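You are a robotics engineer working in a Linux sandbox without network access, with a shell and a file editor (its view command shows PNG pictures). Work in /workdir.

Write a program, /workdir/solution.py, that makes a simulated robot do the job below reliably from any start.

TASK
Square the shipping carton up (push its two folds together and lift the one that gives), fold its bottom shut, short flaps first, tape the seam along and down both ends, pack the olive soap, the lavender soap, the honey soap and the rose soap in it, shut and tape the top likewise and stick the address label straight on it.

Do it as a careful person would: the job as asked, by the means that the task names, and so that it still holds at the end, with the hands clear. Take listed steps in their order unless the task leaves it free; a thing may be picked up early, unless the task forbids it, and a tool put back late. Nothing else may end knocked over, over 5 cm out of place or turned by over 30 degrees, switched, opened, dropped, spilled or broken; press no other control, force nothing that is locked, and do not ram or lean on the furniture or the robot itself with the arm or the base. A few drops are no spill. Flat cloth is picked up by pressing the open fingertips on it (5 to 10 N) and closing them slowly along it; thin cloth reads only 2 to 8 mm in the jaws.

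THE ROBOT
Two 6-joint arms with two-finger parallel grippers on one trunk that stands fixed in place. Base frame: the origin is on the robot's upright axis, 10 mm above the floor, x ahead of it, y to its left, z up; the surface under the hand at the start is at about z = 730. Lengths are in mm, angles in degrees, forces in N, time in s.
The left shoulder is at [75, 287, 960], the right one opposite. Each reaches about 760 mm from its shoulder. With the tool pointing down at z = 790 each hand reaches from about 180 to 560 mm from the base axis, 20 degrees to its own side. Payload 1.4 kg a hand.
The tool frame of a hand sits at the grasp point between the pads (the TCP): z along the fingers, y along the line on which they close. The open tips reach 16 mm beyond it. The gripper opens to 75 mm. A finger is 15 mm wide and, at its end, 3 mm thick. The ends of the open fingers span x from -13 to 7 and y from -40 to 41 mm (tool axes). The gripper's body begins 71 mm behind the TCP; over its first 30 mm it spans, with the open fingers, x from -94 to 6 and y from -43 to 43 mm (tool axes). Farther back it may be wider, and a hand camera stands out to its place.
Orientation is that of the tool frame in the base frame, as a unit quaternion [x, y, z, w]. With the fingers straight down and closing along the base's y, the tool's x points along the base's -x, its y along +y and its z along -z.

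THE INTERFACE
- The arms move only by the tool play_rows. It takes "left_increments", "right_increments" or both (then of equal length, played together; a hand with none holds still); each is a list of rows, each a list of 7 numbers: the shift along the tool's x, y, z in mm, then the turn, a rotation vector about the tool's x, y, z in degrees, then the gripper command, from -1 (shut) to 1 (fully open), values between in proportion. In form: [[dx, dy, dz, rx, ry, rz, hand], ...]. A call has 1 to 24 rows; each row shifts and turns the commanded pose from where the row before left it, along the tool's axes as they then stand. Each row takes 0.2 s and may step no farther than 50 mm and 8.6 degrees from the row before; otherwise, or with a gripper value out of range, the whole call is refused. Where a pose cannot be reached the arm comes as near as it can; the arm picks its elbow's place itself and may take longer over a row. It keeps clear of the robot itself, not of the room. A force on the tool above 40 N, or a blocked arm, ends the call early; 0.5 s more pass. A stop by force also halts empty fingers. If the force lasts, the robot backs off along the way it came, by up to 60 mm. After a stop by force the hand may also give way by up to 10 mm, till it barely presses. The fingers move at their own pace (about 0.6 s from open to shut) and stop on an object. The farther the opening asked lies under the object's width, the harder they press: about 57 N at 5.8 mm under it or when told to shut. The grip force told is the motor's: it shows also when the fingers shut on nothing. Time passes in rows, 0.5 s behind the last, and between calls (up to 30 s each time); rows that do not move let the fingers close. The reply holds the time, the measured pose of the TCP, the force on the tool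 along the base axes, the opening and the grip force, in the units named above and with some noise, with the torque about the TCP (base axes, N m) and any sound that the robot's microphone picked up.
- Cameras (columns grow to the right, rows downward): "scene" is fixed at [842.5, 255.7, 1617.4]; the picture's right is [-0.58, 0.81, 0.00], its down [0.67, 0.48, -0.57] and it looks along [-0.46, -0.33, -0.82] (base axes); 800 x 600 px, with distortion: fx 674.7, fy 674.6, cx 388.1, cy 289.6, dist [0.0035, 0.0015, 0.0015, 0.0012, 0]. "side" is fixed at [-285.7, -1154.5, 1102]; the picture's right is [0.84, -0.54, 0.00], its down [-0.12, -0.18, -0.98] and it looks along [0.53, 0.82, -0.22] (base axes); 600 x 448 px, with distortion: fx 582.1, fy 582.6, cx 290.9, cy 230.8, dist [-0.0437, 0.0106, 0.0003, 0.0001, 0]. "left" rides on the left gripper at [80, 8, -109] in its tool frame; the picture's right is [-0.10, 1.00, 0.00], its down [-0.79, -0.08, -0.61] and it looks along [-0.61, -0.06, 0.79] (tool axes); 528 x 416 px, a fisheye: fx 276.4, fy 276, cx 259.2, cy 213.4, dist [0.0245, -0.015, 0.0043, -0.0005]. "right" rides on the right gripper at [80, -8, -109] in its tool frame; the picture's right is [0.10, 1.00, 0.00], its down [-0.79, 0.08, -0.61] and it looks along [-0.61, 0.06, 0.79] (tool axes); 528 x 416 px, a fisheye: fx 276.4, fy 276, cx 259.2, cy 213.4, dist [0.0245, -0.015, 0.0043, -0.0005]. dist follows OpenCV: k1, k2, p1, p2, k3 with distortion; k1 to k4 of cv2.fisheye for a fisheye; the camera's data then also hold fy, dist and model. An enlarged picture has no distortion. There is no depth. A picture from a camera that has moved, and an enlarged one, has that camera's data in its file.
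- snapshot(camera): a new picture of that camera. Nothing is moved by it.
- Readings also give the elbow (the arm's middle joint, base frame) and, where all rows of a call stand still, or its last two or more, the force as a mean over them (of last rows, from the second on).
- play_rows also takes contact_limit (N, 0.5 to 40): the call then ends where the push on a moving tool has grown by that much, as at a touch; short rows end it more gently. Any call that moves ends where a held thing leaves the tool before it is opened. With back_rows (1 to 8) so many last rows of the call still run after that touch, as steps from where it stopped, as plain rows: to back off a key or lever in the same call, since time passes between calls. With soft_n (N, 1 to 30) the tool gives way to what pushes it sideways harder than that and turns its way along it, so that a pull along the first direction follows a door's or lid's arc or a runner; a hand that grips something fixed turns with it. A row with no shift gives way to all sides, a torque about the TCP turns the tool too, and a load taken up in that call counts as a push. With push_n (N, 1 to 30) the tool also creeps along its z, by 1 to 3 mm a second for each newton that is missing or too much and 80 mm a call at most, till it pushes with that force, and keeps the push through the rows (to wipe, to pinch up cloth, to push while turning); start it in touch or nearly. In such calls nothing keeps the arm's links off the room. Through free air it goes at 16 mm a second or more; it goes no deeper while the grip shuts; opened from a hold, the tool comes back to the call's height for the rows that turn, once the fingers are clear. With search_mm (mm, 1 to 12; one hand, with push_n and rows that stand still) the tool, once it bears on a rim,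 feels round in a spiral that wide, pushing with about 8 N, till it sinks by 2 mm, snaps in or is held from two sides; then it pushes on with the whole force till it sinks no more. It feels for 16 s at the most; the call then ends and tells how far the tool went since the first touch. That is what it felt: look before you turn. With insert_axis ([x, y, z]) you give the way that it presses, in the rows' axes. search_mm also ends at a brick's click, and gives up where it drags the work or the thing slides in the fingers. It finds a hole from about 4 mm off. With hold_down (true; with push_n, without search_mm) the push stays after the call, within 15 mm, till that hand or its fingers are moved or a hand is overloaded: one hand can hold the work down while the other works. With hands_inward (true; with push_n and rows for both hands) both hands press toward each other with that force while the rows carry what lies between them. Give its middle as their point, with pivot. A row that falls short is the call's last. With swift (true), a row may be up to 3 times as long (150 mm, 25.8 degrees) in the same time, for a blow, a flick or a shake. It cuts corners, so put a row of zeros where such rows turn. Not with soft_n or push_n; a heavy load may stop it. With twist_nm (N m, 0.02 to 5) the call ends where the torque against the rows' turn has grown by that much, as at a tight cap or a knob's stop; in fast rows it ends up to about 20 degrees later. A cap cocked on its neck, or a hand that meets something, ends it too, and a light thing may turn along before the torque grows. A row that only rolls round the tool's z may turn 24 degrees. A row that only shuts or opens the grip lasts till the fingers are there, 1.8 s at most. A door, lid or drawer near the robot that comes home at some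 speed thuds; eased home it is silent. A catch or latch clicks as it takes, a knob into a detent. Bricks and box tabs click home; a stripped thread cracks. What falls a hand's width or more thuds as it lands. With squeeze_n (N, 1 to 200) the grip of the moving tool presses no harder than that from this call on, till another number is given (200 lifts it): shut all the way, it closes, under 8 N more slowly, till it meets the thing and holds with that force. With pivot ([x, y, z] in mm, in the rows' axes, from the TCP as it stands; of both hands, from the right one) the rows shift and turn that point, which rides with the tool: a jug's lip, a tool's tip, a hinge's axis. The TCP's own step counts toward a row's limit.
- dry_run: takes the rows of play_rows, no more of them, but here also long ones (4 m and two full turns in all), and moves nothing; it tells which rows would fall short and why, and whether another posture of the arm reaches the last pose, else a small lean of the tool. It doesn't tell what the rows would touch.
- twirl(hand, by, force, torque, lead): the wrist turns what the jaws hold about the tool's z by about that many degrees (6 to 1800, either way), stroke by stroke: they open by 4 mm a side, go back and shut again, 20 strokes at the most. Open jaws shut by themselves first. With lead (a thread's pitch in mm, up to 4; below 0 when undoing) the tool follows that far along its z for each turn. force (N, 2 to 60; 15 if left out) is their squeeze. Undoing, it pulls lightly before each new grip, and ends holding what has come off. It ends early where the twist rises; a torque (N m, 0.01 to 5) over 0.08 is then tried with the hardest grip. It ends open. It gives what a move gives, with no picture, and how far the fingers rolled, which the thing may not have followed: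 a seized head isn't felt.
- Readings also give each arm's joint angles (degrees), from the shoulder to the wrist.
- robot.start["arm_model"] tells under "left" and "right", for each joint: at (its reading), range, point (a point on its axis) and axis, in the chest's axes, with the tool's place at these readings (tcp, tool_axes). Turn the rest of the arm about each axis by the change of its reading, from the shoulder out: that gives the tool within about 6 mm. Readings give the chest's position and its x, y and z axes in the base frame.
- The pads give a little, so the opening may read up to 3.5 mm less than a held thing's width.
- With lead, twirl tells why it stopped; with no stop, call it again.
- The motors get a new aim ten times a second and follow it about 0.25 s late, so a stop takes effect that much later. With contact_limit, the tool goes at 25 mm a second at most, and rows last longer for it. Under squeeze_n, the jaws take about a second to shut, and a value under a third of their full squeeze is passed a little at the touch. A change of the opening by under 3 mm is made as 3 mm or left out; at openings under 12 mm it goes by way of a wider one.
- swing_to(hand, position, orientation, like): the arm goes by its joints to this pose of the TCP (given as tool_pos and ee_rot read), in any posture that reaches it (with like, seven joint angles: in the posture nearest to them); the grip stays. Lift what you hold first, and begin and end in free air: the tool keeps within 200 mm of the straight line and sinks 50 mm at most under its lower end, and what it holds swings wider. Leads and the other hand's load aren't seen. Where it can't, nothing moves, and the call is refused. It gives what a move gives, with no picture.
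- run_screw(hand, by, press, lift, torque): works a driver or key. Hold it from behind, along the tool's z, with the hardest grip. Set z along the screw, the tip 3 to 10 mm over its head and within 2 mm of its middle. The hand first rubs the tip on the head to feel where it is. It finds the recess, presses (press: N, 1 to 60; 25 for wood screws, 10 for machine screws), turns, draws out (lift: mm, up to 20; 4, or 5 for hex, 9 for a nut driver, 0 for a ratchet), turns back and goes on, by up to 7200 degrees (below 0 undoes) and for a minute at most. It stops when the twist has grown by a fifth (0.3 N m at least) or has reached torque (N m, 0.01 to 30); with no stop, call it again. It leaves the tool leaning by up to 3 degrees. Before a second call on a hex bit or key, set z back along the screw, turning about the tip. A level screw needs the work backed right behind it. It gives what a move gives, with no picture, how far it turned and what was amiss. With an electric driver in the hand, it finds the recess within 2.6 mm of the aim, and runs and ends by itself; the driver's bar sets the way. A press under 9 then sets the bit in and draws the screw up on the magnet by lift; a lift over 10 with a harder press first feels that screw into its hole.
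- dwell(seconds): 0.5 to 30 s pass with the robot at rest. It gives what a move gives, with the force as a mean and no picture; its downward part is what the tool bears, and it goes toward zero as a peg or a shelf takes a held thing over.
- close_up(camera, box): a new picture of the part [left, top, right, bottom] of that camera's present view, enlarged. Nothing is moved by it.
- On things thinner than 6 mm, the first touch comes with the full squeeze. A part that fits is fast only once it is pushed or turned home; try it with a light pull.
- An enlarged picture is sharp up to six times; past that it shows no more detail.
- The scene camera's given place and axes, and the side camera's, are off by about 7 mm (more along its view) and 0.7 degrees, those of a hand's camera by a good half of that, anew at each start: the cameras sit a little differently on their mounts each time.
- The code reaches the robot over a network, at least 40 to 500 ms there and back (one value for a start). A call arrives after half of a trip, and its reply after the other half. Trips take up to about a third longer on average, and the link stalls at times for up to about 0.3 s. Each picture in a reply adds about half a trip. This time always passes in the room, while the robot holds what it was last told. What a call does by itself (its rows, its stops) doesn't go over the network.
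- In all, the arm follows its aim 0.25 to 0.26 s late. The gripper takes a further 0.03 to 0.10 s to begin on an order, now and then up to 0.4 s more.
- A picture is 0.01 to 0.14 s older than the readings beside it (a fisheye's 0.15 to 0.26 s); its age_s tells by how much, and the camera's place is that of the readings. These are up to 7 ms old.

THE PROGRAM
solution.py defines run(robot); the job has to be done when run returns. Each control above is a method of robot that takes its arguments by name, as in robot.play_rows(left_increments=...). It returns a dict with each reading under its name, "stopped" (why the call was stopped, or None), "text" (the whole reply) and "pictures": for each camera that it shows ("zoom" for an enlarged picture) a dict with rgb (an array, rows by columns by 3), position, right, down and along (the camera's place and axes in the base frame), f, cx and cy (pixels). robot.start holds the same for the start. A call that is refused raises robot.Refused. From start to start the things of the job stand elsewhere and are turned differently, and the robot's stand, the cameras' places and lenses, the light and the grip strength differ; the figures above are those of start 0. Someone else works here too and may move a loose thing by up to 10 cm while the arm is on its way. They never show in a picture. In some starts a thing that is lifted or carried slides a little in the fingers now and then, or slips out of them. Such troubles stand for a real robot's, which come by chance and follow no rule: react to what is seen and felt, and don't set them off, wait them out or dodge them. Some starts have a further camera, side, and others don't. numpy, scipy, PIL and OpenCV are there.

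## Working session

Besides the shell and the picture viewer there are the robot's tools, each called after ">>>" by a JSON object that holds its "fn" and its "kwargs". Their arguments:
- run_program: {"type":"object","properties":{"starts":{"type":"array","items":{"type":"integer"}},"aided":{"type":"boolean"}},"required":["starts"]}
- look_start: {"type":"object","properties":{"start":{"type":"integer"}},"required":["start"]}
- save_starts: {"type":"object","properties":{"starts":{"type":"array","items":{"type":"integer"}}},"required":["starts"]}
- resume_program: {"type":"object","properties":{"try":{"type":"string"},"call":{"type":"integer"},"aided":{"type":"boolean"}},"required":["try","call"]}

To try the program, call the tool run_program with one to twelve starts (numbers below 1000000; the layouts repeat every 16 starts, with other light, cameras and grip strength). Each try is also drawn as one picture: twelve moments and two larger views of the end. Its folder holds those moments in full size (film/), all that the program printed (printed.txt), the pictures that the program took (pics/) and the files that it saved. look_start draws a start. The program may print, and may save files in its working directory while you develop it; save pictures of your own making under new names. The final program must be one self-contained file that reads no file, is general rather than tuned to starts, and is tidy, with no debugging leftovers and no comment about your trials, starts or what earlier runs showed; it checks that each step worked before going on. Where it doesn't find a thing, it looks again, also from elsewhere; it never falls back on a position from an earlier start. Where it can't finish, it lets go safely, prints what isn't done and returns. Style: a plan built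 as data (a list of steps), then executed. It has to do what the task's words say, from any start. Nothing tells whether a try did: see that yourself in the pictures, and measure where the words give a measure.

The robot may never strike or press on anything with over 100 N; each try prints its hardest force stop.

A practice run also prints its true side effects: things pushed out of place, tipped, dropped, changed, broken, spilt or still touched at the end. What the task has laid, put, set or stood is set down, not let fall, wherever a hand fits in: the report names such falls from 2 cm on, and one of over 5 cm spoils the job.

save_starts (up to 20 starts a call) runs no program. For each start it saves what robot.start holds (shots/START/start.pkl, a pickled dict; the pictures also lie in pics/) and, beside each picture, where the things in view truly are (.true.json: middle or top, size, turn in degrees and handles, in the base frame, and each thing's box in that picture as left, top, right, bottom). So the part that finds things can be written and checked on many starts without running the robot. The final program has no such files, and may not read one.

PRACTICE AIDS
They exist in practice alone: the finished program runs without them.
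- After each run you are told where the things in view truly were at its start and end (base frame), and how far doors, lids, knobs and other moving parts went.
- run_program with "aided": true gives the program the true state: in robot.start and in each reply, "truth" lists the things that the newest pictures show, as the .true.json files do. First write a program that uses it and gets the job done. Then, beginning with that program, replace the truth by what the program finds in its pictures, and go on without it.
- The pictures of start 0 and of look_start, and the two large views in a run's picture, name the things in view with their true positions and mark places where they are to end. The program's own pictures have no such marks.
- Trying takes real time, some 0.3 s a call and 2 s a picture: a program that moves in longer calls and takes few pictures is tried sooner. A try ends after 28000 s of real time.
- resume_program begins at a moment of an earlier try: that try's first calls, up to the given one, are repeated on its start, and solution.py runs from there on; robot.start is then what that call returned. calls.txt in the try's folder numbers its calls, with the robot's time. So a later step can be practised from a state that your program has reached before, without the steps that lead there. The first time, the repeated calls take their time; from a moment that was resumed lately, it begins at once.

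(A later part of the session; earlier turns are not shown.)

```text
truly, at the end (base frame, mm): shipping carton middle [490.0, -157.0, 782.0], turned -53.0 degrees; olive soap middle [471.0, -234.0, 759.0], turned 126.0 degrees; shipping carton inside top [428.0, -203.0, 743.0], turned -53.0 degrees; lavender soap middle [408.0, -156.0, 759.0], turned 128.0 degrees; honey soap middle [485.0, -239.0, 792.0], turned 129.0 degrees; rose soap middle [410.0, -150.0, 792.0], turned -52.0 degrees; address label middle [399.0, -222.0, 830.0], turned -143.0 degrees; shipping carton back top flap middle [399.0, -228.0, 828.0], turned to 90.3 degrees (shut 90.0, open 0.0); shipping carton back wall middle [368.0, -251.0, 782.0], turned to 90.8 degrees (shut 90.0, open 0.0); shipping carton right top flap middle [473.0, -263.0, 824.0], turned to 90.0 degrees (shut 90.0, open 0.0); shipping carton left top flap middle [385.0, -145.0, 824.0], turned to 90.0 degrees (shut 90.0, open 0.0); shipping carton front top flap middle [459.0, -180.0, 828.0], turned to 90.3 degrees (shut 90.0, open 0.0); shipping carton left wall middle [361.0, -115.0, 782.0], turned to 89.2 degrees (shut 90.0, open 0.0); shipping carton right wall middle [496.0, -294.0, 782.0], turned to 89.2 degrees (shut 90.0, open 0.0); shipping carton back bottom flap middle [399.0, -228.0, 737.0], turned to 90.0 degrees (shut 90.0, open 0.0); shipping carton right bottom flap middle [473.0, -263.0, 741.0], turned to 89.7 degrees (shut 90.0, open 0.0)
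truly, parts that move: shipping carton left bottom flap turns from 90 (shut) to 0 (open) degrees: 0 at the start, 0 to 121.2 on the way, 89.7 at the end; shipping carton front bottom flap turns from 90 (shut) to 0 (open) degrees: 0 at the start, -2 to 90.3 on the way, 90 at the end; shipping carton back bottom flap turns from 90 (shut) to 0 (open) degrees: 0 at the start, -4.3 to 90.3 on the way, 90 at the end; shipping carton left wall turns from 90 (shut) to 0 (open) degrees: 2 at the start, 2 to 135 on the way, 89.2 at the end; shipping carton right bottom flap turns from 90 (shut) to 0 (open) degrees: -0 at the start, -0.2 to 124.8 on the way, 89.7 at the end; shipping carton back wall turns from 90 (shut) to 0 (open) degrees: 178 at the start, 45 to 178 on the way, 90.8 at the end; shipping carton right wall turns from 90 (shut) to 0 (open) degrees: 2 at the start, 2 to 135 on the way, 89.2 at the end; shipping carton left top flap turns from 90 (shut) to 0 (open) degrees: 0 at the start, 0 to 101.1 on the way, 90 at the end
Could not pack soap 1 of 4: the olive has been moved

start 116: the program ran to its end; ended at 1658 s after 870 calls; force stops 0; side effects: none; picture: runs/080_start116/film.png
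truly, at the start (base frame, mm): shipping carton middle [359.0, -79.0, 749.0], turned -89.0 degrees; olive soap middle [266.0, 109.0, 764.0], turned 4.0 degrees; shipping carton inside top [320.0, -80.0, 826.0], turned -89.0 degrees; lavender soap middle [244.0, 250.0, 764.0], turned -32.0 degrees; honey soap middle [393.0, 88.0, 764.0], turned 168.0 degrees; rose soap middle [474.0, 270.0, 764.0], turned 86.0 degrees; address label middle [498.0, 149.0, 822.0], turned -89.0 degrees; shipping carton left bottom flap middle [279.0, -45.0, 756.0], turned to 0.0 degrees (shut 90.0, open 0.0); shipping carton front bottom flap middle [276.0, -80.0, 749.0], turned to 0.0 degrees (shut 90.0, open 0.0); shipping carton left wall middle [359.0, -44.0, 756.0], turned to 2.0 degrees (shut 90.0, open 0.0); shipping carton left top flap middle [439.0, -42.0, 756.0], turned to 0.0 degrees (shut 90.0, open 0.0); shipping carton front top flap middle [443.0, -77.0, 749.0], turned to 0.0 degrees (shut 90.0, open 0.0); shipping carton back bottom flap middle [279.0, -230.0, 758.0], turned to 0.0 degrees (shut 90.0, open 0.0); shipping carton back wall middle [362.0, -229.0, 758.0], turned to 178.0 degrees (shut 90.0, open 0.0); label feeder middle [536.0, 150.0, 785.0], turned -89.0 degrees; shipping carton right bottom flap middle [283.0, -265.0, 752.0], turned to -0.0 degrees (shut 90.0, open 0.0)
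truly, at the end (base frame, mm): shipping carton middle [509.0, -118.0, 795.0], turned -51.0 degrees; olive soap middle [488.0, -206.0, 771.0], turned -53.0 degrees; shipping carton inside top [450.0, -166.0, 755.0], turned -51.0 degrees; lavender soap middle [433.0, -118.0, 771.0], turned -49.0 degrees; honey soap middle [499.0, -201.0, 804.0], turned -52.0 degrees; rose soap middle [429.0, -122.0, 804.0], turned -47.0 degrees; address label middle [454.0, 180.0, 748.0], turned 1.0 degrees; shipping carton back top flap middle [421.0, -192.0, 840.0], turned to 90.3 degrees (shut 90.0, open 0.0); shipping carton back wall middle [391.0, -216.0, 795.0], turned to 91.1 degrees (shut 90.0, open 0.0); shipping carton right top flap middle [496.0, -225.0, 837.0], turned to 90.0 degrees (shut 90.0, open 0.0); shipping carton left top flap middle [405.0, -110.0, 837.0], turned to 90.0 degrees (shut 90.0, open 0.0); shipping carton front top flap middle [480.0, -142.0, 840.0], turned to 90.3 degrees (shut 90.0, open 0.0); red tape gun middle [358.0, -468.0, 776.0], turned 21.0 degrees; shipping carton back bottom flap middle [421.0, -192.0, 749.0], turned to 90.0 degrees (shut 90.0, open 0.0); shipping carton right wall middle [521.0, -254.0, 795.0], turned to 88.9 degrees (shut 90.0, open 0.0); shipping carton left wall middle [380.0, -80.0, 795.0], turned to 88.9 degrees (shut 90.0, open 0.0)
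truly, parts that move: shipping carton left bottom flap turns from 90 (shut) to 0 (open) degrees: 0 at the start, 0 to 121.7 on the way, 89.7 at the end; shipping carton front bottom flap turns from 90 (shut) to 0 (open) degrees: 0 at the start, -2.1 to 90.3 on the way, 90 at the end; shipping carton left wall turns from 90 (shut) to 0 (open) degrees: 2 at the start, 2 to 135 on the way, 88.9 at the end; shipping carton left top flap turns from 90 (shut) to 0 (open) degrees: 0 at the start, 0 to 101 on the way, 90 at the end; shipping carton front top flap turns from 90 (shut) to 0 (open) degrees: 0 at the start, -1 to 90.3 on the way, 90.3 at the end; shipping carton back bottom flap turns from 90 (shut) to 0 (open) degrees: 0 at the start, -3.7 to 90.3 on the way, 90 at the end; shipping carton back wall turns from 90 (shut) to 0 (open) degrees: 178 at the start, 45 to 178 on the way, 91.1 at the end; shipping carton right bottom flap turns from 90 (shut) to 0 (open) degrees: -0 at the start, -0 to 120.1 on the way, 89.7 at the end
Could not slide the flat carton within reach: the flat carton does not follow the fingers
Could not pack soap 2 of 4: the lavender has been moved
Could not pack soap 2 of 4: stopped in row 3 (left hand): the held thing left the tool; the commanded pose is now the measured one
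Could not stick the label on: the label is not to be seen
Could not stick the label on: the label is not to be seen
Could not stick the label on: the label is not to be seen
Could not stick the label on: the label is not to be seen

start 117: the program ran to its end; ended at 1728 s after 894 calls; force stops 0; side effects: none; picture: runs/080_start117/film.png
truly, at the start (base frame, mm): shipping carton middle [401.0, -272.0, 750.0], turned -91.0 degrees; olive soap middle [611.0, -16.0, 765.0], turned 19.0 degrees; shipping carton inside top [361.0, -271.0, 827.0], turned -91.0 degrees; lavender soap middle [478.0, 59.0, 765.0], turned -28.0 degrees; honey soap middle [386.0, 126.0, 765.0], turned -104.0 degrees; rose soap middle [430.0, -64.0, 765.0], turned -99.0 degrees; address label middle [609.0, -186.0, 823.0], turned -88.0 degrees; shipping carton left bottom flap middle [322.0, -235.0, 757.0], turned to 0.0 degrees (shut 90.0, open 0.0); shipping carton front bottom flap middle [317.0, -270.0, 750.0], turned to 0.0 degrees (shut 90.0, open 0.0); shipping carton left wall middle [402.0, -237.0, 757.0], turned to 2.0 degrees (shut 90.0, open 0.0); shipping carton left top flap middle [482.0, -239.0, 757.0], turned to 0.0 degrees (shut 90.0, open 0.0); shipping carton front top flap middle [485.0, -274.0, 750.0], turned to 0.0 degrees (shut 90.0, open 0.0); shipping carton back bottom flap middle [314.0, -420.0, 759.0], turned to 0.0 degrees (shut 90.0, open 0.0); shipping carton back wall middle [397.0, -422.0, 759.0], turned to 178.0 degrees (shut 90.0, open 0.0); shipping carton right bottom flap middle [317.0, -455.0, 753.0], turned to -0.0 degrees (shut 90.0, open 0.0); shipping carton right wall middle [397.0, -457.0, 753.0], turned to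 2.0 degrees (shut 90.0, open 0.0)
truly, at the end (base frame, mm): shipping carton middle [463.0, -369.0, 796.0], turned -92.0 degrees; olive soap middle [402.0, -414.0, 772.0], turned -92.0 degrees; shipping carton inside top [386.0, -366.0, 756.0], turned -92.0 degrees; lavender soap middle [395.0, -317.0, 772.0], turned 89.0 degrees; honey soap middle [405.0, -424.0, 805.0], turned -93.0 degrees; rose soap middle [402.0, -319.0, 805.0], turned 90.0 degrees; address label middle [353.0, -376.0, 843.0], turned -177.0 degrees; shipping carton back top flap middle [347.0, -372.0, 841.0], turned to 90.2 degrees (shut 90.0, open 0.0); shipping carton left top flap middle [390.0, -296.0, 838.0], turned to 89.9 degrees (shut 90.0, open 0.0); shipping carton front top flap middle [425.0, -368.0, 841.0], turned to 90.2 degrees (shut 90.0, open 0.0); shipping carton back wall middle [309.0, -370.0, 796.0], turned to 92.6 degrees (shut 90.0, open 0.0); shipping carton left wall middle [390.0, -258.0, 796.0], turned to 87.4 degrees (shut 90.0, open 0.0); shipping carton right top flap middle [382.0, -443.0, 838.0], turned to 89.9 degrees (shut 90.0, open 0.0); shipping carton left bottom flap middle [390.0, -296.0, 754.0], turned to 89.7 degrees (shut 90.0, open 0.0); shipping carton back bottom flap middle [347.0, -372.0, 750.0], turned to 90.0 degrees (shut 90.0, open 0.0); shipping carton right wall middle [382.0, -481.0, 796.0], turned to 87.4 degrees (shut 90.0, open 0.0)
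truly, parts that move: shipping carton left bottom flap turns from 90 (shut) to 0 (open) degrees: 0 at the start, 0 to 120.3 on the way, 89.7 at the end; shipping carton front bottom flap turns from 90 (shut) to 0 (open) degrees: 0 at the start, -1.9 to 90.3 on the way, 90 at the end; shipping carton left wall turns from 90 (shut) to 0 (open) degrees: 2 at the start, 2 to 134.7 on the way, 87.4 at the end; shipping carton left top flap turns from 90 (shut) to 0 (open) degrees: 0 at the start, 0 to 101.1 on the way, 89.9 at the end; shipping carton front top flap turns from 90 (shut) to 0 (open) degrees: 0 at the start, -1.7 to 90.3 on the way, 90.2 at the end; shipping carton back bottom flap turns from 90 (shut) to 0 (open) degrees: 0 at the start, -3.5 to 90.3 on the way, 90 at the end; shipping carton back wall turns from 90 (shut) to 0 (open) degrees: 178 at the start, 45.3 to 178 on the way, 92.6 at the end; shipping carton right bottom flap turns from 90 (shut) to 0 (open) degrees: -0 at the start, -0 to 124.6 on the way, 89.7 at the end
Could not move the soaps out of the way: the lavender soap is not in the fingers
Could not move the soaps out of the way: the rose is not to be seen
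Could not pack soap 4 of 4: the rose soap is not in the fingers

start 119: the program ran to its end; ended at 1478 s after 687 calls; force stops 0; side effects: none; picture: runs/080_start119/film.png
truly, at the start (base frame, mm): shipping carton middle [412.0, -76.0, 749.0], turned -89.0 degrees; olive soap middle [323.0, 152.0, 764.0], turned 177.0 degrees; shipping carton inside top [372.0, -76.0, 826.0], turned -89.0 degrees; lavender soap middle [348.0, 287.0, 764.0], turned -26.0 degrees; honey soap middle [444.0, 115.0, 764.0], turned -3.0 degrees; rose soap middle [493.0, 283.0, 764.0], turned -161.0 degrees; address label middle [551.0, 151.0, 823.0], turned -89.0 degrees; shipping carton left bottom flap middle [331.0, -42.0, 756.0], turned to 0.0 degrees (shut 90.0, open 0.0); shipping carton front bottom flap middle [328.0, -77.0, 749.0], turned to 0.0 degrees (shut 90.0, open 0.0); shipping carton left wall middle [411.0, -41.0, 756.0], turned to 2.0 degrees (shut 90.0, open 0.0); shipping carton back bottom flap middle [330.0, -227.0, 759.0], turned to 0.0 degrees (shut 90.0, open 0.0); shipping carton right bottom flap middle [335.0, -262.0, 752.0], turned to -0.0 degrees (shut 90.0, open 0.0); shipping carton back wall middle [414.0, -226.0, 759.0], turned to 178.0 degrees (shut 90.0, open 0.0); shipping carton left top flap middle [491.0, -39.0, 756.0], turned to 0.0 degrees (shut 90.0, open 0.0); shipping carton front top flap middle [496.0, -74.0, 749.0], turned to 0.0 degrees (shut 90.0, open 0.0); label feeder middle [589.0, 152.0, 785.0], turned -89.0 degrees
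truly, at the end (base frame, mm): shipping carton middle [501.0, -128.0, 795.0], turned -52.0 degrees; olive soap middle [487.0, -205.0, 771.0], turned -51.0 degrees; shipping carton inside top [440.0, -175.0, 756.0], turned -52.0 degrees; lavender soap middle [424.0, -127.0, 771.0], turned -52.0 degrees; honey soap middle [485.0, -219.0, 804.0], turned -51.0 degrees; rose soap middle [417.0, -133.0, 804.0], turned 130.0 degrees; address label middle [411.0, -200.0, 843.0], turned -141.0 degrees; shipping carton back top flap middle [414.0, -204.0, 841.0], turned to 90.2 degrees (shut 90.0, open 0.0); shipping carton back wall middle [384.0, -227.0, 795.0], turned to 92.6 degrees (shut 90.0, open 0.0); shipping carton right top flap middle [486.0, -237.0, 837.0], turned to 89.9 degrees (shut 90.0, open 0.0); shipping carton left top flap middle [398.0, -119.0, 837.0], turned to 89.9 degrees (shut 90.0, open 0.0); shipping carton front top flap middle [471.0, -151.0, 841.0], turned to 90.3 degrees (shut 90.0, open 0.0); shipping carton right wall middle [511.0, -266.0, 795.0], turned to 87.4 degrees (shut 90.0, open 0.0); shipping carton back bottom flap middle [414.0, -204.0, 749.0], turned to 90.0 degrees (shut 90.0, open 0.0); shipping carton left wall middle [374.0, -89.0, 795.0], turned to 87.4 degrees (shut 90.0, open 0.0); shipping carton right bottom flap middle [486.0, -237.0, 753.0], turned to 89.7 degrees (shut 90.0, open 0.0)
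truly, parts that move: shipping carton left bottom flap turns from 90 (shut) to 0 (open) degrees: 0 at the start, 0 to 117.8 on the way, 89.7 at the end; shipping carton front bottom flap turns from 90 (shut) to 0 (open) degrees: 0 at the start, -1.8 to 90.3 on the way, 90 at the end; shipping carton left wall turns from 90 (shut) to 0 (open) degrees: 2 at the start, 2 to 134.7 on the way, 87.4 at the end; shipping carton back bottom flap turns from 90 (shut) to 0 (open) degrees: 0 at the start, -3.9 to 90.3 on the way, 90 at the end; shipping carton right bottom flap turns from 90 (shut) to 0 (open) degrees: -0 at the start, -0 to 129.4 on the way, 89.7 at the end; shipping carton back wall turns from 90 (shut) to 0 (open) degrees: 178 at the start, 45.3 to 178 on the way, 92.6 at the end; shipping carton left top flap turns from 90 (shut) to 0 (open) degrees: 0 at the start, 0 to 101 on the way, 89.9 at the end; shipping carton front top flap turns from 90 (shut) to 0 (open) degrees: 0 at the start, -1.2 to 90.3 on the way, 90.3 at the end
Could not move the soaps out of the way: stopped in row 3 (left hand): the held thing left the tool; the commanded pose is now the measured one

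start 121: the program ran to its end; ended at 527 s after 280 calls; force stops 0; side effects: none; picture: runs/080_start121/film.png
truly, at the start (base frame, mm): shipping carton middle [466.0, 47.0, 745.0], turned -77.0 degrees; olive soap middle [471.0, 233.0, 760.0], turned -67.0 degrees; shipping carton inside top [427.0, 37.0, 822.0], turned -77.0 degrees; lavender soap middle [287.0, 339.0, 760.0], turned -73.0 degrees; honey soap middle [432.0, 400.0, 760.0], turned 10.0 degrees; rose soap middle [332.0, 203.0, 760.0], turned -107.0 degrees; address label middle [553.0, 299.0, 819.0], turned -77.0 degrees; shipping carton left bottom flap middle [380.0, 62.0, 752.0], turned to 0.0 degrees (shut 90.0, open 0.0); shipping carton front bottom flap middle [384.0, 27.0, 745.0], turned to 0.0 degrees (shut 90.0, open 0.0); shipping carton back bottom flap middle [419.0, -119.0, 754.0], turned to 0.0 degrees (shut 90.0, open 0.0); shipping carton left wall middle [458.0, 81.0, 752.0], turned to 2.0 degrees (shut 90.0, open 0.0); shipping carton right bottom flap middle [431.0, -152.0, 748.0], turned to -0.0 degrees (shut 90.0, open 0.0); shipping carton back wall middle [501.0, -99.0, 754.0], turned to 178.0 degrees (shut 90.0, open 0.0); label feeder middle [590.0, 308.0, 781.0], turned -77.0 degrees; shipping carton right wall middle [509.0, -134.0, 748.0], turned to 2.0 degrees (shut 90.0, open 0.0); shipping carton left top flap middle [536.0, 99.0, 752.0], turned to 0.0 degrees (shut 90.0, open 0.0)
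truly, at the end (base frame, mm): shipping carton middle [427.0, -64.0, 865.0], turned -121.0 degrees; olive soap middle [535.0, 481.0, 760.0], turned 129.0 degrees; shipping carton inside top [493.0, -104.0, 905.0], turned -121.0 degrees; lavender soap middle [287.0, 339.0, 760.0], turned -73.0 degrees; honey soap middle [432.0, 400.0, 760.0], turned 10.0 degrees; rose soap middle [332.0, 203.0, 760.0], turned -107.0 degrees; address label middle [553.0, 299.0, 819.0], turned -77.0 degrees; shipping carton right wall middle [435.0, -200.0, 865.0], turned to 90.1 degrees (shut 90.0, open 0.0); shipping carton right bottom flap middle [455.0, -167.0, 911.0], turned to 84.0 degrees (shut 90.0, open 0.0); shipping carton front bottom flap middle [442.0, -73.0, 945.0], turned to 26.0 degrees (shut 90.0, open 0.0); shipping carton right top flap middle [435.0, -200.0, 785.0], turned to -0.5 degrees (shut 90.0, open 0.0); shipping carton back bottom flap middle [543.0, -134.0, 944.0], turned to 29.5 degrees (shut 90.0, open 0.0); shipping carton back wall middle [559.0, -144.0, 865.0], turned to 89.9 degrees (shut 90.0, open 0.0); shipping carton front top flap middle [431.0, -67.0, 781.0], turned to 6.0 degrees (shut 90.0, open 0.0); shipping carton left bottom flap middle [532.0, -41.0, 910.0], turned to 84.7 degrees (shut 90.0, open 0.0); label feeder middle [590.0, 308.0, 781.0], turned -77.0 degrees
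truly, parts that move: shipping carton left bottom flap turns from 90 (shut) to 0 (open) degrees: 0 at the start, 0 to 119.7 on the way, 84.7 at the end; shipping carton front bottom flap turns from 90 (shut) to 0 (open) degrees: 0 at the start, -1.9 to 52.2 on the way, 26 at the end; shipping carton back bottom flap turns from 90 (shut) to 0 (open) degrees: 0 at the start, -3.9 to 58.2 on the way, 29.5 at the end; shipping carton left wall turns from 90 (shut) to 0 (open) degrees: 2 at the start, 2 to 135 on the way, 90.1 at the end; shipping carton right bottom flap turns from 90 (shut) to 0 (open) degrees: -0 at the start, -0 to 123.8 on the way, 84 at the end; shipping carton back wall turns from 90 (shut) to 0 (open) degrees: 178 at the start, 45 to 178 on the way, 89.9 at the end; shipping carton right wall turns from 90 (shut) to 0 (open) degrees: 2 at the start, 2 to 135 on the way, 90.1 at the end; shipping carton left top flap turns from 90 (shut) to 0 (open) degrees: 0 at the start, 0 to 3.1 on the way, 1.4 at the end
Could not fold the long bottom flaps: a long flap has not taken its fold
Could not fold the long bottom flaps: a long flap has not taken its fold
Could not fold the long bottom flaps: the right hand has no clear way to the short flaps
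Could not fold the long bottom flaps: the right hand has no clear way to the short flaps

start 123: the program ran to its end; ended at 1256 s after 649 calls; force stops 0; side effects: none; picture: runs/080_start123/film.png
truly, at the start (base frame, mm): shipping carton middle [442.0, -265.0, 750.0], turned -53.0 degrees; olive soap middle [426.0, -40.0, 765.0], turned 149.0 degrees; shipping carton inside top [411.0, -289.0, 827.0], turned -53.0 degrees; lavender soap middle [389.0, 200.0, 765.0], turned -176.0 degrees; honey soap middle [569.0, 176.0, 765.0], turned 146.0 degrees; rose soap middle [340.0, 56.0, 765.0], turned -107.0 degrees; address label middle [612.0, 9.0, 823.0], turned -130.0 degrees; shipping carton left bottom flap middle [357.0, -285.0, 756.0], turned to 0.0 degrees (shut 90.0, open 0.0); shipping carton left wall middle [421.0, -237.0, 756.0], turned to 2.0 degrees (shut 90.0, open 0.0); shipping carton front bottom flap middle [375.0, -315.0, 750.0], turned to 0.0 degrees (shut 90.0, open 0.0); shipping carton left top flap middle [485.0, -189.0, 756.0], turned to 0.0 degrees (shut 90.0, open 0.0); shipping carton front top flap middle [509.0, -214.0, 750.0], turned to 0.0 degrees (shut 90.0, open 0.0); shipping carton back bottom flap middle [466.0, -435.0, 759.0], turned to 0.0 degrees (shut 90.0, open 0.0); shipping carton back wall middle [533.0, -384.0, 759.0], turned to 178.0 degrees (shut 90.0, open 0.0); shipping carton back top flap middle [600.0, -334.0, 759.0], turned to 0.0 degrees (shut 90.0, open 0.0); shipping carton right bottom flap middle [490.0, -461.0, 752.0], turned to -0.0 degrees (shut 90.0, open 0.0)
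truly, at the end (base frame, mm): shipping carton middle [475.0, -135.0, 795.0], turned -55.0 degrees; olive soap middle [455.0, -212.0, 772.0], turned 126.0 degrees; shipping carton inside top [412.0, -179.0, 756.0], turned -55.0 degrees; lavender soap middle [399.0, -124.0, 772.0], turned 127.0 degrees; honey soap middle [458.0, -212.0, 805.0], turned 124.0 degrees; rose soap middle [391.0, -131.0, 805.0], turned -51.0 degrees; address label middle [366.0, -177.0, 843.0], turned -146.0 degrees; shipping carton back top flap middle [384.0, -206.0, 841.0], turned to 90.3 degrees (shut 90.0, open 0.0); shipping carton back wall middle [353.0, -228.0, 796.0], turned to 92.6 degrees (shut 90.0, open 0.0); shipping carton right top flap middle [455.0, -243.0, 837.0], turned to 89.9 degrees (shut 90.0, open 0.0); shipping carton left top flap middle [374.0, -120.0, 837.0], turned to 89.9 degrees (shut 90.0, open 0.0); shipping carton front top flap middle [444.0, -157.0, 841.0], turned to 90.3 degrees (shut 90.0, open 0.0); shipping carton right wall middle [478.0, -273.0, 796.0], turned to 87.4 degrees (shut 90.0, open 0.0); shipping carton back bottom flap middle [384.0, -206.0, 750.0], turned to 90.0 degrees (shut 90.0, open 0.0); shipping carton left wall middle [350.0, -90.0, 796.0], turned to 87.4 degrees (shut 90.0, open 0.0); shipping carton right bottom flap middle [455.0, -243.0, 754.0], turned to 89.7 degrees (shut 90.0, open 0.0)
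truly, parts that move: shipping carton left bottom flap turns from 90 (shut) to 0 (open) degrees: 0 at the start, 0 to 114.9 on the way, 89.7 at the end; shipping carton left wall turns from 90 (shut) to 0 (open) degrees: 2 at the start, 2 to 134.6 on the way, 87.4 at the end; shipping carton front bottom flap turns from 90 (shut) to 0 (open) degrees: 0 at the start, -2 to 90.3 on the way, 90 at the end; shipping carton left top flap turns from 90 (shut) to 0 (open) degrees: 0 at the start, 0 to 101 on the way, 89.9 at the end; shipping carton front top flap turns from 90 (shut) to 0 (open) degrees: 0 at the start, -0.8 to 90.3 on the way, 90.3 at the end; shipping carton back bottom flap turns from 90 (shut) to 0 (open) degrees: 0 at the start, -3.6 to 90.3 on the way, 90 at the end; shipping carton back wall turns from 90 (shut) to 0 (open) degrees: 178 at the start, 45.4 to 178 on the way, 92.6 at the end; shipping carton back top flap turns from 90 (shut) to 0 (open) degrees: 0 at the start, -1.9 to 90.3 on the way, 90.3 at the end

start 124: the program ran to its end; ended at 1387 s after 700 calls; force stops 0; side effects: none; picture: runs/080_start124/film.png
truly, at the start (base frame, mm): olive soap middle [591.0, 196.0, 747.0], turned 173.0 degrees; shipping carton inside top [508.0, -110.0, 809.0], turned -116.0 degrees; lavender soap middle [419.0, 137.0, 747.0], turned 16.0 degrees; honey soap middle [568.0, 60.0, 747.0], turned 77.0 degrees; rose soap middle [496.0, 291.0, 747.0], turned 67.0 degrees; address label middle [704.0, 11.0, 806.0], turned -95.0 degrees; shipping carton back bottom flap middle [403.0, -226.0, 742.0], turned to 0.0 degrees (shut 90.0, open 0.0); shipping carton front bottom flap middle [468.0, -91.0, 732.0], turned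 to 0.0 degrees (shut 90.0, open 0.0); shipping carton right bottom flap middle [391.0, -259.0, 735.0], turned to -0.0 degrees (shut 90.0, open 0.0); shipping carton left bottom flap middle [487.0, -61.0, 739.0], turned to 0.0 degrees (shut 90.0, open 0.0); shipping carton back wall middle [478.0, -262.0, 742.0], turned to 178.0 degrees (shut 90.0, open 0.0); shipping carton right wall middle [463.0, -294.0, 735.0], turned to 2.0 degrees (shut 90.0, open 0.0); shipping carton left wall middle [559.0, -96.0, 739.0], turned to 2.0 degrees (shut 90.0, open 0.0)
truly, at the end (base frame, mm): shipping carton middle [518.0, -145.0, 778.0], turned -56.0 degrees; olive soap middle [497.0, -219.0, 754.0], turned 124.0 degrees; shipping carton inside top [454.0, -188.0, 739.0], turned -56.0 degrees; lavender soap middle [432.0, -140.0, 754.0], turned 124.0 degrees; honey soap middle [501.0, -230.0, 787.0], turned 125.0 degrees; rose soap middle [440.0, -141.0, 787.0], turned 124.0 degrees; address label middle [404.0, -192.0, 826.0], turned -147.0 degrees; shipping carton back top flap middle [424.0, -213.0, 824.0], turned to 90.2 degrees (shut 90.0, open 0.0); shipping carton back wall middle [393.0, -234.0, 778.0], turned to 91.3 degrees (shut 90.0, open 0.0); shipping carton right top flap middle [496.0, -251.0, 820.0], turned to 89.9 degrees (shut 90.0, open 0.0); shipping carton left top flap middle [414.0, -128.0, 820.0], turned to 89.9 degrees (shut 90.0, open 0.0); shipping carton front top flap middle [486.0, -166.0, 824.0], turned to 90.3 degrees (shut 90.0, open 0.0); shipping carton back bottom flap middle [424.0, -213.0, 732.0], turned to 90.0 degrees (shut 90.0, open 0.0); shipping carton right wall middle [518.0, -282.0, 778.0], turned to 88.7 degrees (shut 90.0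, open 0.0); shipping carton left wall middle [392.0, -97.0, 778.0], turned to 88.7 degrees (shut 90.0, open 0.0); shipping carton right bottom flap middle [496.0, -251.0, 736.0], turned to 89.7 degrees (shut 90.0, open 0.0)
truly, parts that move: shipping carton back bottom flap turns from 90 (shut) to 0 (open) degrees: 0 at the start, -3.4 to 90.3 on the way, 90 at the end; shipping carton front bottom flap turns from 90 (shut) to 0 (open) degrees: 0 at the start, -1.9 to 90.3 on the way, 90 at the end; shipping carton right bottom flap turns from 90 (shut) to 0 (open) degrees: -0 at the start, -0 to 126.8 on the way, 89.7 at the end; shipping carton left bottom flap turns from 90 (shut) to 0 (open) degrees: 0 at the start, 0 to 118.3 on the way, 89.7 at the end; shipping carton back wall turns from 90 (shut) to 0 (open) degrees: 178 at the start, 45 to 178 on the way, 91.3 at the end; shipping carton right wall turns from 90 (shut) to 0 (open) degrees: 2 at the start, 2 to 135 on the way, 88.7 at the end; shipping carton left wall turns from 90 (shut) to 0 (open) degrees: 2 at the start, 2 to 135 on the way, 88.7 at the end; shipping carton back top flap turns from 90 (shut) to 0 (open) degrees: 0 at the start, -2 to 90.3 on the way, 90.2 at the end

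start 125: the program ran to its end; ended at 1275 s after 647 calls; force stops 0; side effects: none; picture: runs/080_start125/film.png
truly, at the start (base frame, mm): shipping carton middle [392.0, -241.0, 736.0], turned -9.0 degrees; olive soap middle [334.0, -3.0, 750.0], turned -22.0 degrees; shipping carton inside top [386.0, -280.0, 812.0], turned -9.0 degrees; lavender soap middle [289.0, 152.0, 750.0], turned -20.0 degrees; honey soap middle [448.0, -3.0, 750.0], turned -97.0 degrees; rose soap middle [529.0, 157.0, 750.0], turned 97.0 degrees; address label middle [555.0, -39.0, 809.0], turned -71.0 degrees; shipping carton left top flap middle [370.0, -157.0, 742.0], turned to 0.0 degrees (shut 90.0, open 0.0); shipping carton left wall middle [358.0, -236.0, 742.0], turned to 2.0 degrees (shut 90.0, open 0.0); shipping carton front top flap middle [406.0, -159.0, 736.0], turned to 0.0 degrees (shut 90.0, open 0.0); shipping carton left bottom flap middle [345.0, -315.0, 742.0], turned to 0.0 degrees (shut 90.0, open 0.0); shipping carton front bottom flap middle [379.0, -324.0, 736.0], turned to 0.0 degrees (shut 90.0, open 0.0); shipping carton back top flap middle [554.0, -182.0, 745.0], turned to 0.0 degrees (shut 90.0, open 0.0); shipping carton back wall middle [540.0, -265.0, 745.0], turned to 178.0 degrees (shut 90.0, open 0.0); shipping carton back bottom flap middle [527.0, -348.0, 745.0], turned to 0.0 degrees (shut 90.0, open 0.0); shipping carton right top flap middle [588.0, -192.0, 738.0], turned to -0.0 degrees (shut 90.0, open 0.0)
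truly, at the end (base frame, mm): shipping carton middle [477.0, -197.0, 781.0], turned -62.0 degrees; olive soap middle [446.0, -279.0, 758.0], turned 118.0 degrees; shipping carton inside top [409.0, -233.0, 742.0], turned -62.0 degrees; lavender soap middle [395.0, -181.0, 758.0], turned -61.0 degrees; honey soap middle [455.0, -268.0, 791.0], turned -57.0 degrees; rose soap middle [398.0, -184.0, 791.0], turned -59.0 degrees; address label middle [360.0, -225.0, 830.0], turned -151.0 degrees; shipping carton back top flap middle [378.0, -257.0, 827.0], turned to 90.2 degrees (shut 90.0, open 0.0); shipping carton back wall middle [345.0, -275.0, 781.0], turned to 92.6 degrees (shut 90.0, open 0.0); shipping carton left top flap middle [378.0, -170.0, 823.0], turned to 89.9 degrees (shut 90.0, open 0.0); shipping carton right top flap middle [444.0, -302.0, 823.0], turned to 89.9 degrees (shut 90.0, open 0.0); shipping carton front top flap middle [443.0, -215.0, 827.0], turned to 90.3 degrees (shut 90.0, open 0.0); shipping carton left wall middle [358.0, -137.0, 781.0], turned to 87.4 degrees (shut 90.0, open 0.0); shipping carton right wall middle [464.0, -335.0, 781.0], turned to 87.4 degrees (shut 90.0, open 0.0); shipping carton back bottom flap middle [378.0, -257.0, 736.0], turned to 90.0 degrees (shut 90.0, open 0.0); shipping carton left bottom flap middle [378.0, -170.0, 739.0], turned to 89.7 degrees (shut 90.0, open 0.0)
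truly, parts that move: shipping carton left top flap turns from 90 (shut) to 0 (open) degrees: 0 at the start, 0 to 101.1 on the way, 89.9 at the end; shipping carton left wall turns from 90 (shut) to 0 (open) degrees: 2 at the start, 2 to 135 on the way, 87.4 at the end; shipping carton front top flap turns from 90 (shut) to 0 (open) degrees: 0 at the start, -1.5 to 90.3 on the way, 90.3 at the end; shipping carton left bottom flap turns from 90 (shut) to 0 (open) degrees: 0 at the start, 0 to 114.8 on the way, 89.7 at the end; shipping carton front bottom flap turns from 90 (shut) to 0 (open) degrees: 0 at the start, -2.1 to 90.3 on the way, 90 at the end; shipping carton back top flap turns from 90 (shut) to 0 (open) degrees: 0 at the start, -1.9 to 90.3 on the way, 90.2 at the end; shipping carton back wall turns from 90 (shut) to 0 (open) degrees: 178 at the start, 45 to 178 on the way, 92.6 at the end; shipping carton back bottom flap turns from 90 (shut) to 0 (open) degrees: 0 at the start, -2.8 to 90.3 on the way, 90 at the end

start 126: the program ran to its end; ended at 1702 s after 757 calls; force stops 0; side effects: none; picture: runs/080_start126/film.png
truly, at the start (base frame, mm): shipping carton middle [264.0, -144.0, 749.0], turned -117.0 degrees; olive soap middle [309.0, 34.0, 764.0], turned 154.0 degrees; shipping carton inside top [229.0, -126.0, 826.0], turned -117.0 degrees; lavender soap middle [445.0, 166.0, 764.0], turned -27.0 degrees; honey soap middle [448.0, -31.0, 764.0], turned -17.0 degrees; rose soap middle [511.0, 50.0, 764.0], turned -135.0 degrees; address label middle [611.0, 55.0, 823.0], turned -122.0 degrees; shipping carton left wall middle [280.0, -113.0, 756.0], turned to 2.0 degrees (shut 90.0, open 0.0); shipping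 carton left top flap middle [351.0, -150.0, 756.0], turned to 0.0 degrees (shut 90.0, open 0.0); shipping carton front top flap middle [339.0, -183.0, 749.0], turned to 0.0 degrees (shut 90.0, open 0.0); shipping carton left bottom flap middle [209.0, -77.0, 756.0], turned to 0.0 degrees (shut 90.0, open 0.0); shipping carton front bottom flap middle [190.0, -106.0, 749.0], turned to 0.0 degrees (shut 90.0, open 0.0); shipping carton back wall middle [196.0, -278.0, 759.0], turned to 178.0 degrees (shut 90.0, open 0.0); shipping carton back top flap middle [270.0, -316.0, 759.0], turned to 0.0 degrees (shut 90.0, open 0.0); shipping carton back bottom flap middle [121.0, -240.0, 759.0], turned to 0.0 degrees (shut 90.0, open 0.0); label feeder middle [643.0, 35.0, 785.0], turned -122.0 degrees
truly, at the end (base frame, mm): shipping carton middle [338.0, -196.0, 869.0], turned -56.0 degrees; olive soap middle [465.0, 284.0, 764.0], turned -111.0 degrees; shipping carton inside top [402.0, -154.0, 909.0], turned -56.0 degrees; lavender soap middle [545.0, 244.0, 764.0], turned -110.0 degrees; honey soap middle [425.0, 186.0, 764.0], turned -30.0 degrees; rose soap middle [646.0, 204.0, 764.0], turned -151.0 degrees; address label middle [611.0, 55.0, 823.0], turned -122.0 degrees; shipping carton front bottom flap middle [364.0, -179.0, 938.0], turned to 53.0 degrees (shut 90.0, open 0.0); shipping carton right bottom flap middle [446.0, -217.0, 912.0], turned to 88.7 degrees (shut 90.0, open 0.0); shipping carton back bottom flap middle [445.0, -132.0, 939.0], turned to 50.6 degrees (shut 90.0, open 0.0); shipping carton right wall middle [466.0, -249.0, 869.0], turned to 87.5 degrees (shut 90.0, open 0.0); shipping carton left bottom flap middle [362.0, -96.0, 912.0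], turned to 88.7 degrees (shut 90.0, open 0.0); shipping carton front top flap middle [339.0, -196.0, 785.0], turned to 0.8 degrees (shut 90.0, open 0.0); shipping carton left wall middle [342.0, -63.0, 869.0], turned to 87.5 degrees (shut 90.0, open 0.0); shipping carton back wall middle [469.0, -116.0, 869.0], turned to 92.5 degrees (shut 90.0, open 0.0); shipping carton right top flap middle [466.0, -249.0, 789.0], turned to -0.1 degrees (shut 90.0, open 0.0)
truly, parts that move: shipping carton left wall turns from 90 (shut) to 0 (open) degrees: 2 at the start, 2 to 135 on the way, 87.5 at the end; shipping carton left top flap turns from 90 (shut) to 0 (open) degrees: 0 at the start, 0 to 2.8 on the way, 1.3 at the end; shipping carton front top flap turns from 90 (shut) to 0 (open) degrees: 0 at the start, -0.3 to 1.3 on the way, 0.8 at the end; shipping carton left bottom flap turns from 90 (shut) to 0 (open) degrees: 0 at the start, 0 to 121.6 on the way, 88.7 at the end; shipping carton front bottom flap turns from 90 (shut) to 0 (open) degrees: 0 at the start, -2 to 90.3 on the way, 53 at the end; shipping carton back wall turns from 90 (shut) to 0 (open) degrees: 178 at the start, 45 to 178 on the way, 92.5 at the end; shipping carton back top flap turns from 90 (shut) to 0 (open) degrees: 0 at the start, 0 to 2.4 on the way, 0.8 at the end; shipping carton back bottom flap turns from 90 (shut) to 0 (open) degrees: 0 at the start, -3.8 to 90.3 on the way, 50.6 at the end
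Could not tape the bottom: the gun has been moved
Could not tape the bottom: the tape gun does not come within reach
Could not tape the bottom: the tape gun does not come within reach
Could not tape the bottom: the tape gun does not come within reach

start 127: the program did not end by itself; ended at 84 s after 58 calls; force stops 0; side effects: none; picture: runs/080_start127/film.png
truly, at the start (base frame, mm): shipping carton middle [371.0, -282.0, 750.0], turned -12.0 degrees; olive soap middle [279.0, -11.0, 765.0], turned -34.0 degrees; shipping carton inside top [363.0, -321.0, 827.0], turned -12.0 degrees; lavender soap middle [301.0, 153.0, 765.0], turned 93.0 degrees; honey soap middle [473.0, -40.0, 765.0], turned -30.0 degrees; rose soap middle [486.0, 67.0, 765.0], turned -26.0 degrees; address label middle [592.0, -61.0, 823.0], turned -75.0 degrees; shipping carton left top flap middle [354.0, -197.0, 757.0], turned to 0.0 degrees (shut 90.0, open 0.0); shipping carton left wall middle [337.0, -275.0, 757.0], turned to 2.0 degrees (shut 90.0, open 0.0); shipping carton front top flap middle [389.0, -200.0, 750.0], turned to 0.0 degrees (shut 90.0, open 0.0); shipping carton left bottom flap middle [320.0, -353.0, 757.0], turned to 0.0 degrees (shut 90.0, open 0.0); shipping carton front bottom flap middle [354.0, -364.0, 750.0], turned to 0.0 degrees (shut 90.0, open 0.0); shipping carton back top flap middle [535.0, -231.0, 759.0], turned to 0.0 degrees (shut 90.0, open 0.0); shipping carton back wall middle [518.0, -313.0, 759.0], turned to 178.0 degrees (shut 90.0, open 0.0); shipping carton back bottom flap middle [501.0, -395.0, 759.0], turned to 0.0 degrees (shut 90.0, open 0.0); shipping carton right bottom flap middle [536.0, -399.0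, 753.0], turned to -0.0 degrees (shut 90.0, open 0.0)
truly, at the end (base frame, mm): shipping carton middle [371.0, -282.0, 750.0], turned -12.0 degrees; olive soap middle [279.0, -11.0, 765.0], turned -34.0 degrees; shipping carton inside top [363.0, -321.0, 827.0], turned -12.0 degrees; lavender soap middle [301.0, 153.0, 765.0], turned 93.0 degrees; honey soap middle [473.0, -40.0, 765.0], turned -30.0 degrees; rose soap middle [486.0, 67.0, 765.0], turned -26.0 degrees; address label middle [592.0, -61.0, 823.0], turned -75.0 degrees; shipping carton front top flap middle [389.0, -200.0, 750.0], turned to 0.0 degrees (shut 90.0, open 0.0); shipping carton left top flap middle [354.0, -197.0, 757.0], turned to 0.0 degrees (shut 90.0, open 0.0); shipping carton left wall middle [337.0, -275.0, 757.0], turned to 2.0 degrees (shut 90.0, open 0.0); shipping carton back top flap middle [535.0, -231.0, 759.0], turned to 0.0 degrees (shut 90.0, open 0.0); shipping carton back wall middle [518.0, -313.0, 759.0], turned to 178.0 degrees (shut 90.0, open 0.0); shipping carton right top flap middle [569.0, -242.0, 753.0], turned to -0.0 degrees (shut 90.0, open 0.0); shipping carton front bottom flap middle [354.0, -364.0, 750.0], turned to 0.0 degrees (shut 90.0, open 0.0); shipping carton left bottom flap middle [320.0, -353.0, 757.0], turned to 0.0 degrees (shut 90.0, open 0.0); shipping carton back bottom flap middle [501.0, -395.0, 759.0], turned to 0.0 degrees (shut 90.0, open 0.0)
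truly, parts that move: shipping carton left top flap turns from 90 (shut) to 0 (open) degrees: 0 at the start, 0 to 0 on the way, 0 at the end; shipping carton left wall turns from 90 (shut) to 0 (open) degrees: 2 at the start, 2 to 2 on the way, 2 at the end; shipping carton front top flap turns from 90 (shut) to 0 (open) degrees: 0 at the start, 0 to 0 on the way, 0 at the end; shipping carton left bottom flap turns from 90 (shut) to 0 (open) degrees: 0 at the start, 0 to 0 on the way, 0 at the end; shipping carton front bottom flap turns from 90 (shut) to 0 (open) degrees: 0 at the start, 0 to 0 on the way, 0 at the end; shipping carton back top flap turns from 90 (shut) to 0 (open) degrees: 0 at the start, 0 to 0 on the way, 0 at the end; shipping carton back wall turns from 90 (shut) to 0 (open) degrees: 178 at the start, 178 to 178 on the way, 178 at the end; shipping carton back bottom flap turns from 90 (shut) to 0 (open) degrees: 0 at the start, 0 to 0 on the way, 0 at the end
```

```bash
cd /workdir; cat /tmp/fakes.out | tail -30; ls runs | tail -14; tail -20 runs/080_start127/printed.txt; tail -20 runs/080_start127/log.txt; ps aux | grep -c fake
```

```text
L49 robot 1010s cpu 71s 
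L50 robot 952s cpu 50s 
L51 robot 963s cpu 55s 
L53 robot 1104s cpu 72s 
L54 robot 994s cpu 66s 
L61 robot 1028s cpu 54s 
L62 robot 1010s cpu 67s 
L63 robot 943s cpu 80s 
L64 robot 951s cpu 49s 
L67 robot 965s cpu 55s 
L65 robot 1002s cpu 64s 
L68 robot 940s cpu 55s 
L69 robot 1102s cpu 70s 
L70 robot 993s cpu 47s 
L71 robot 970s cpu 54s 
L72 robot 961s cpu 61s 
L73 robot 894s cpu 69s 
L74 robot 918s cpu 81s 
L76 robot 1006s cpu 59s 
L77 robot 983s cpu 66s 
L80 robot 938s cpu 106s 
L82 robot 941s cpu 50s 
L84 robot 952s cpu 58s 
L85 robot 1104s cpu 70s 
L86 robot 994s cpu 68s 
L89 robot 941s cpu 62s 
L91 robot 923s cpu 54s 
L92 robot 998s cpu 68s 
L94 robot 1011s cpu 77s 
L95 robot 947s cpu 81s 
079_start96
079_start99
080_start112
080_start114
080_start115
080_start116
080_start117
080_start119
080_start121
080_start123
080_start124
080_start125
080_start126
080_start127
#0 [0] 0s find the things
1
```

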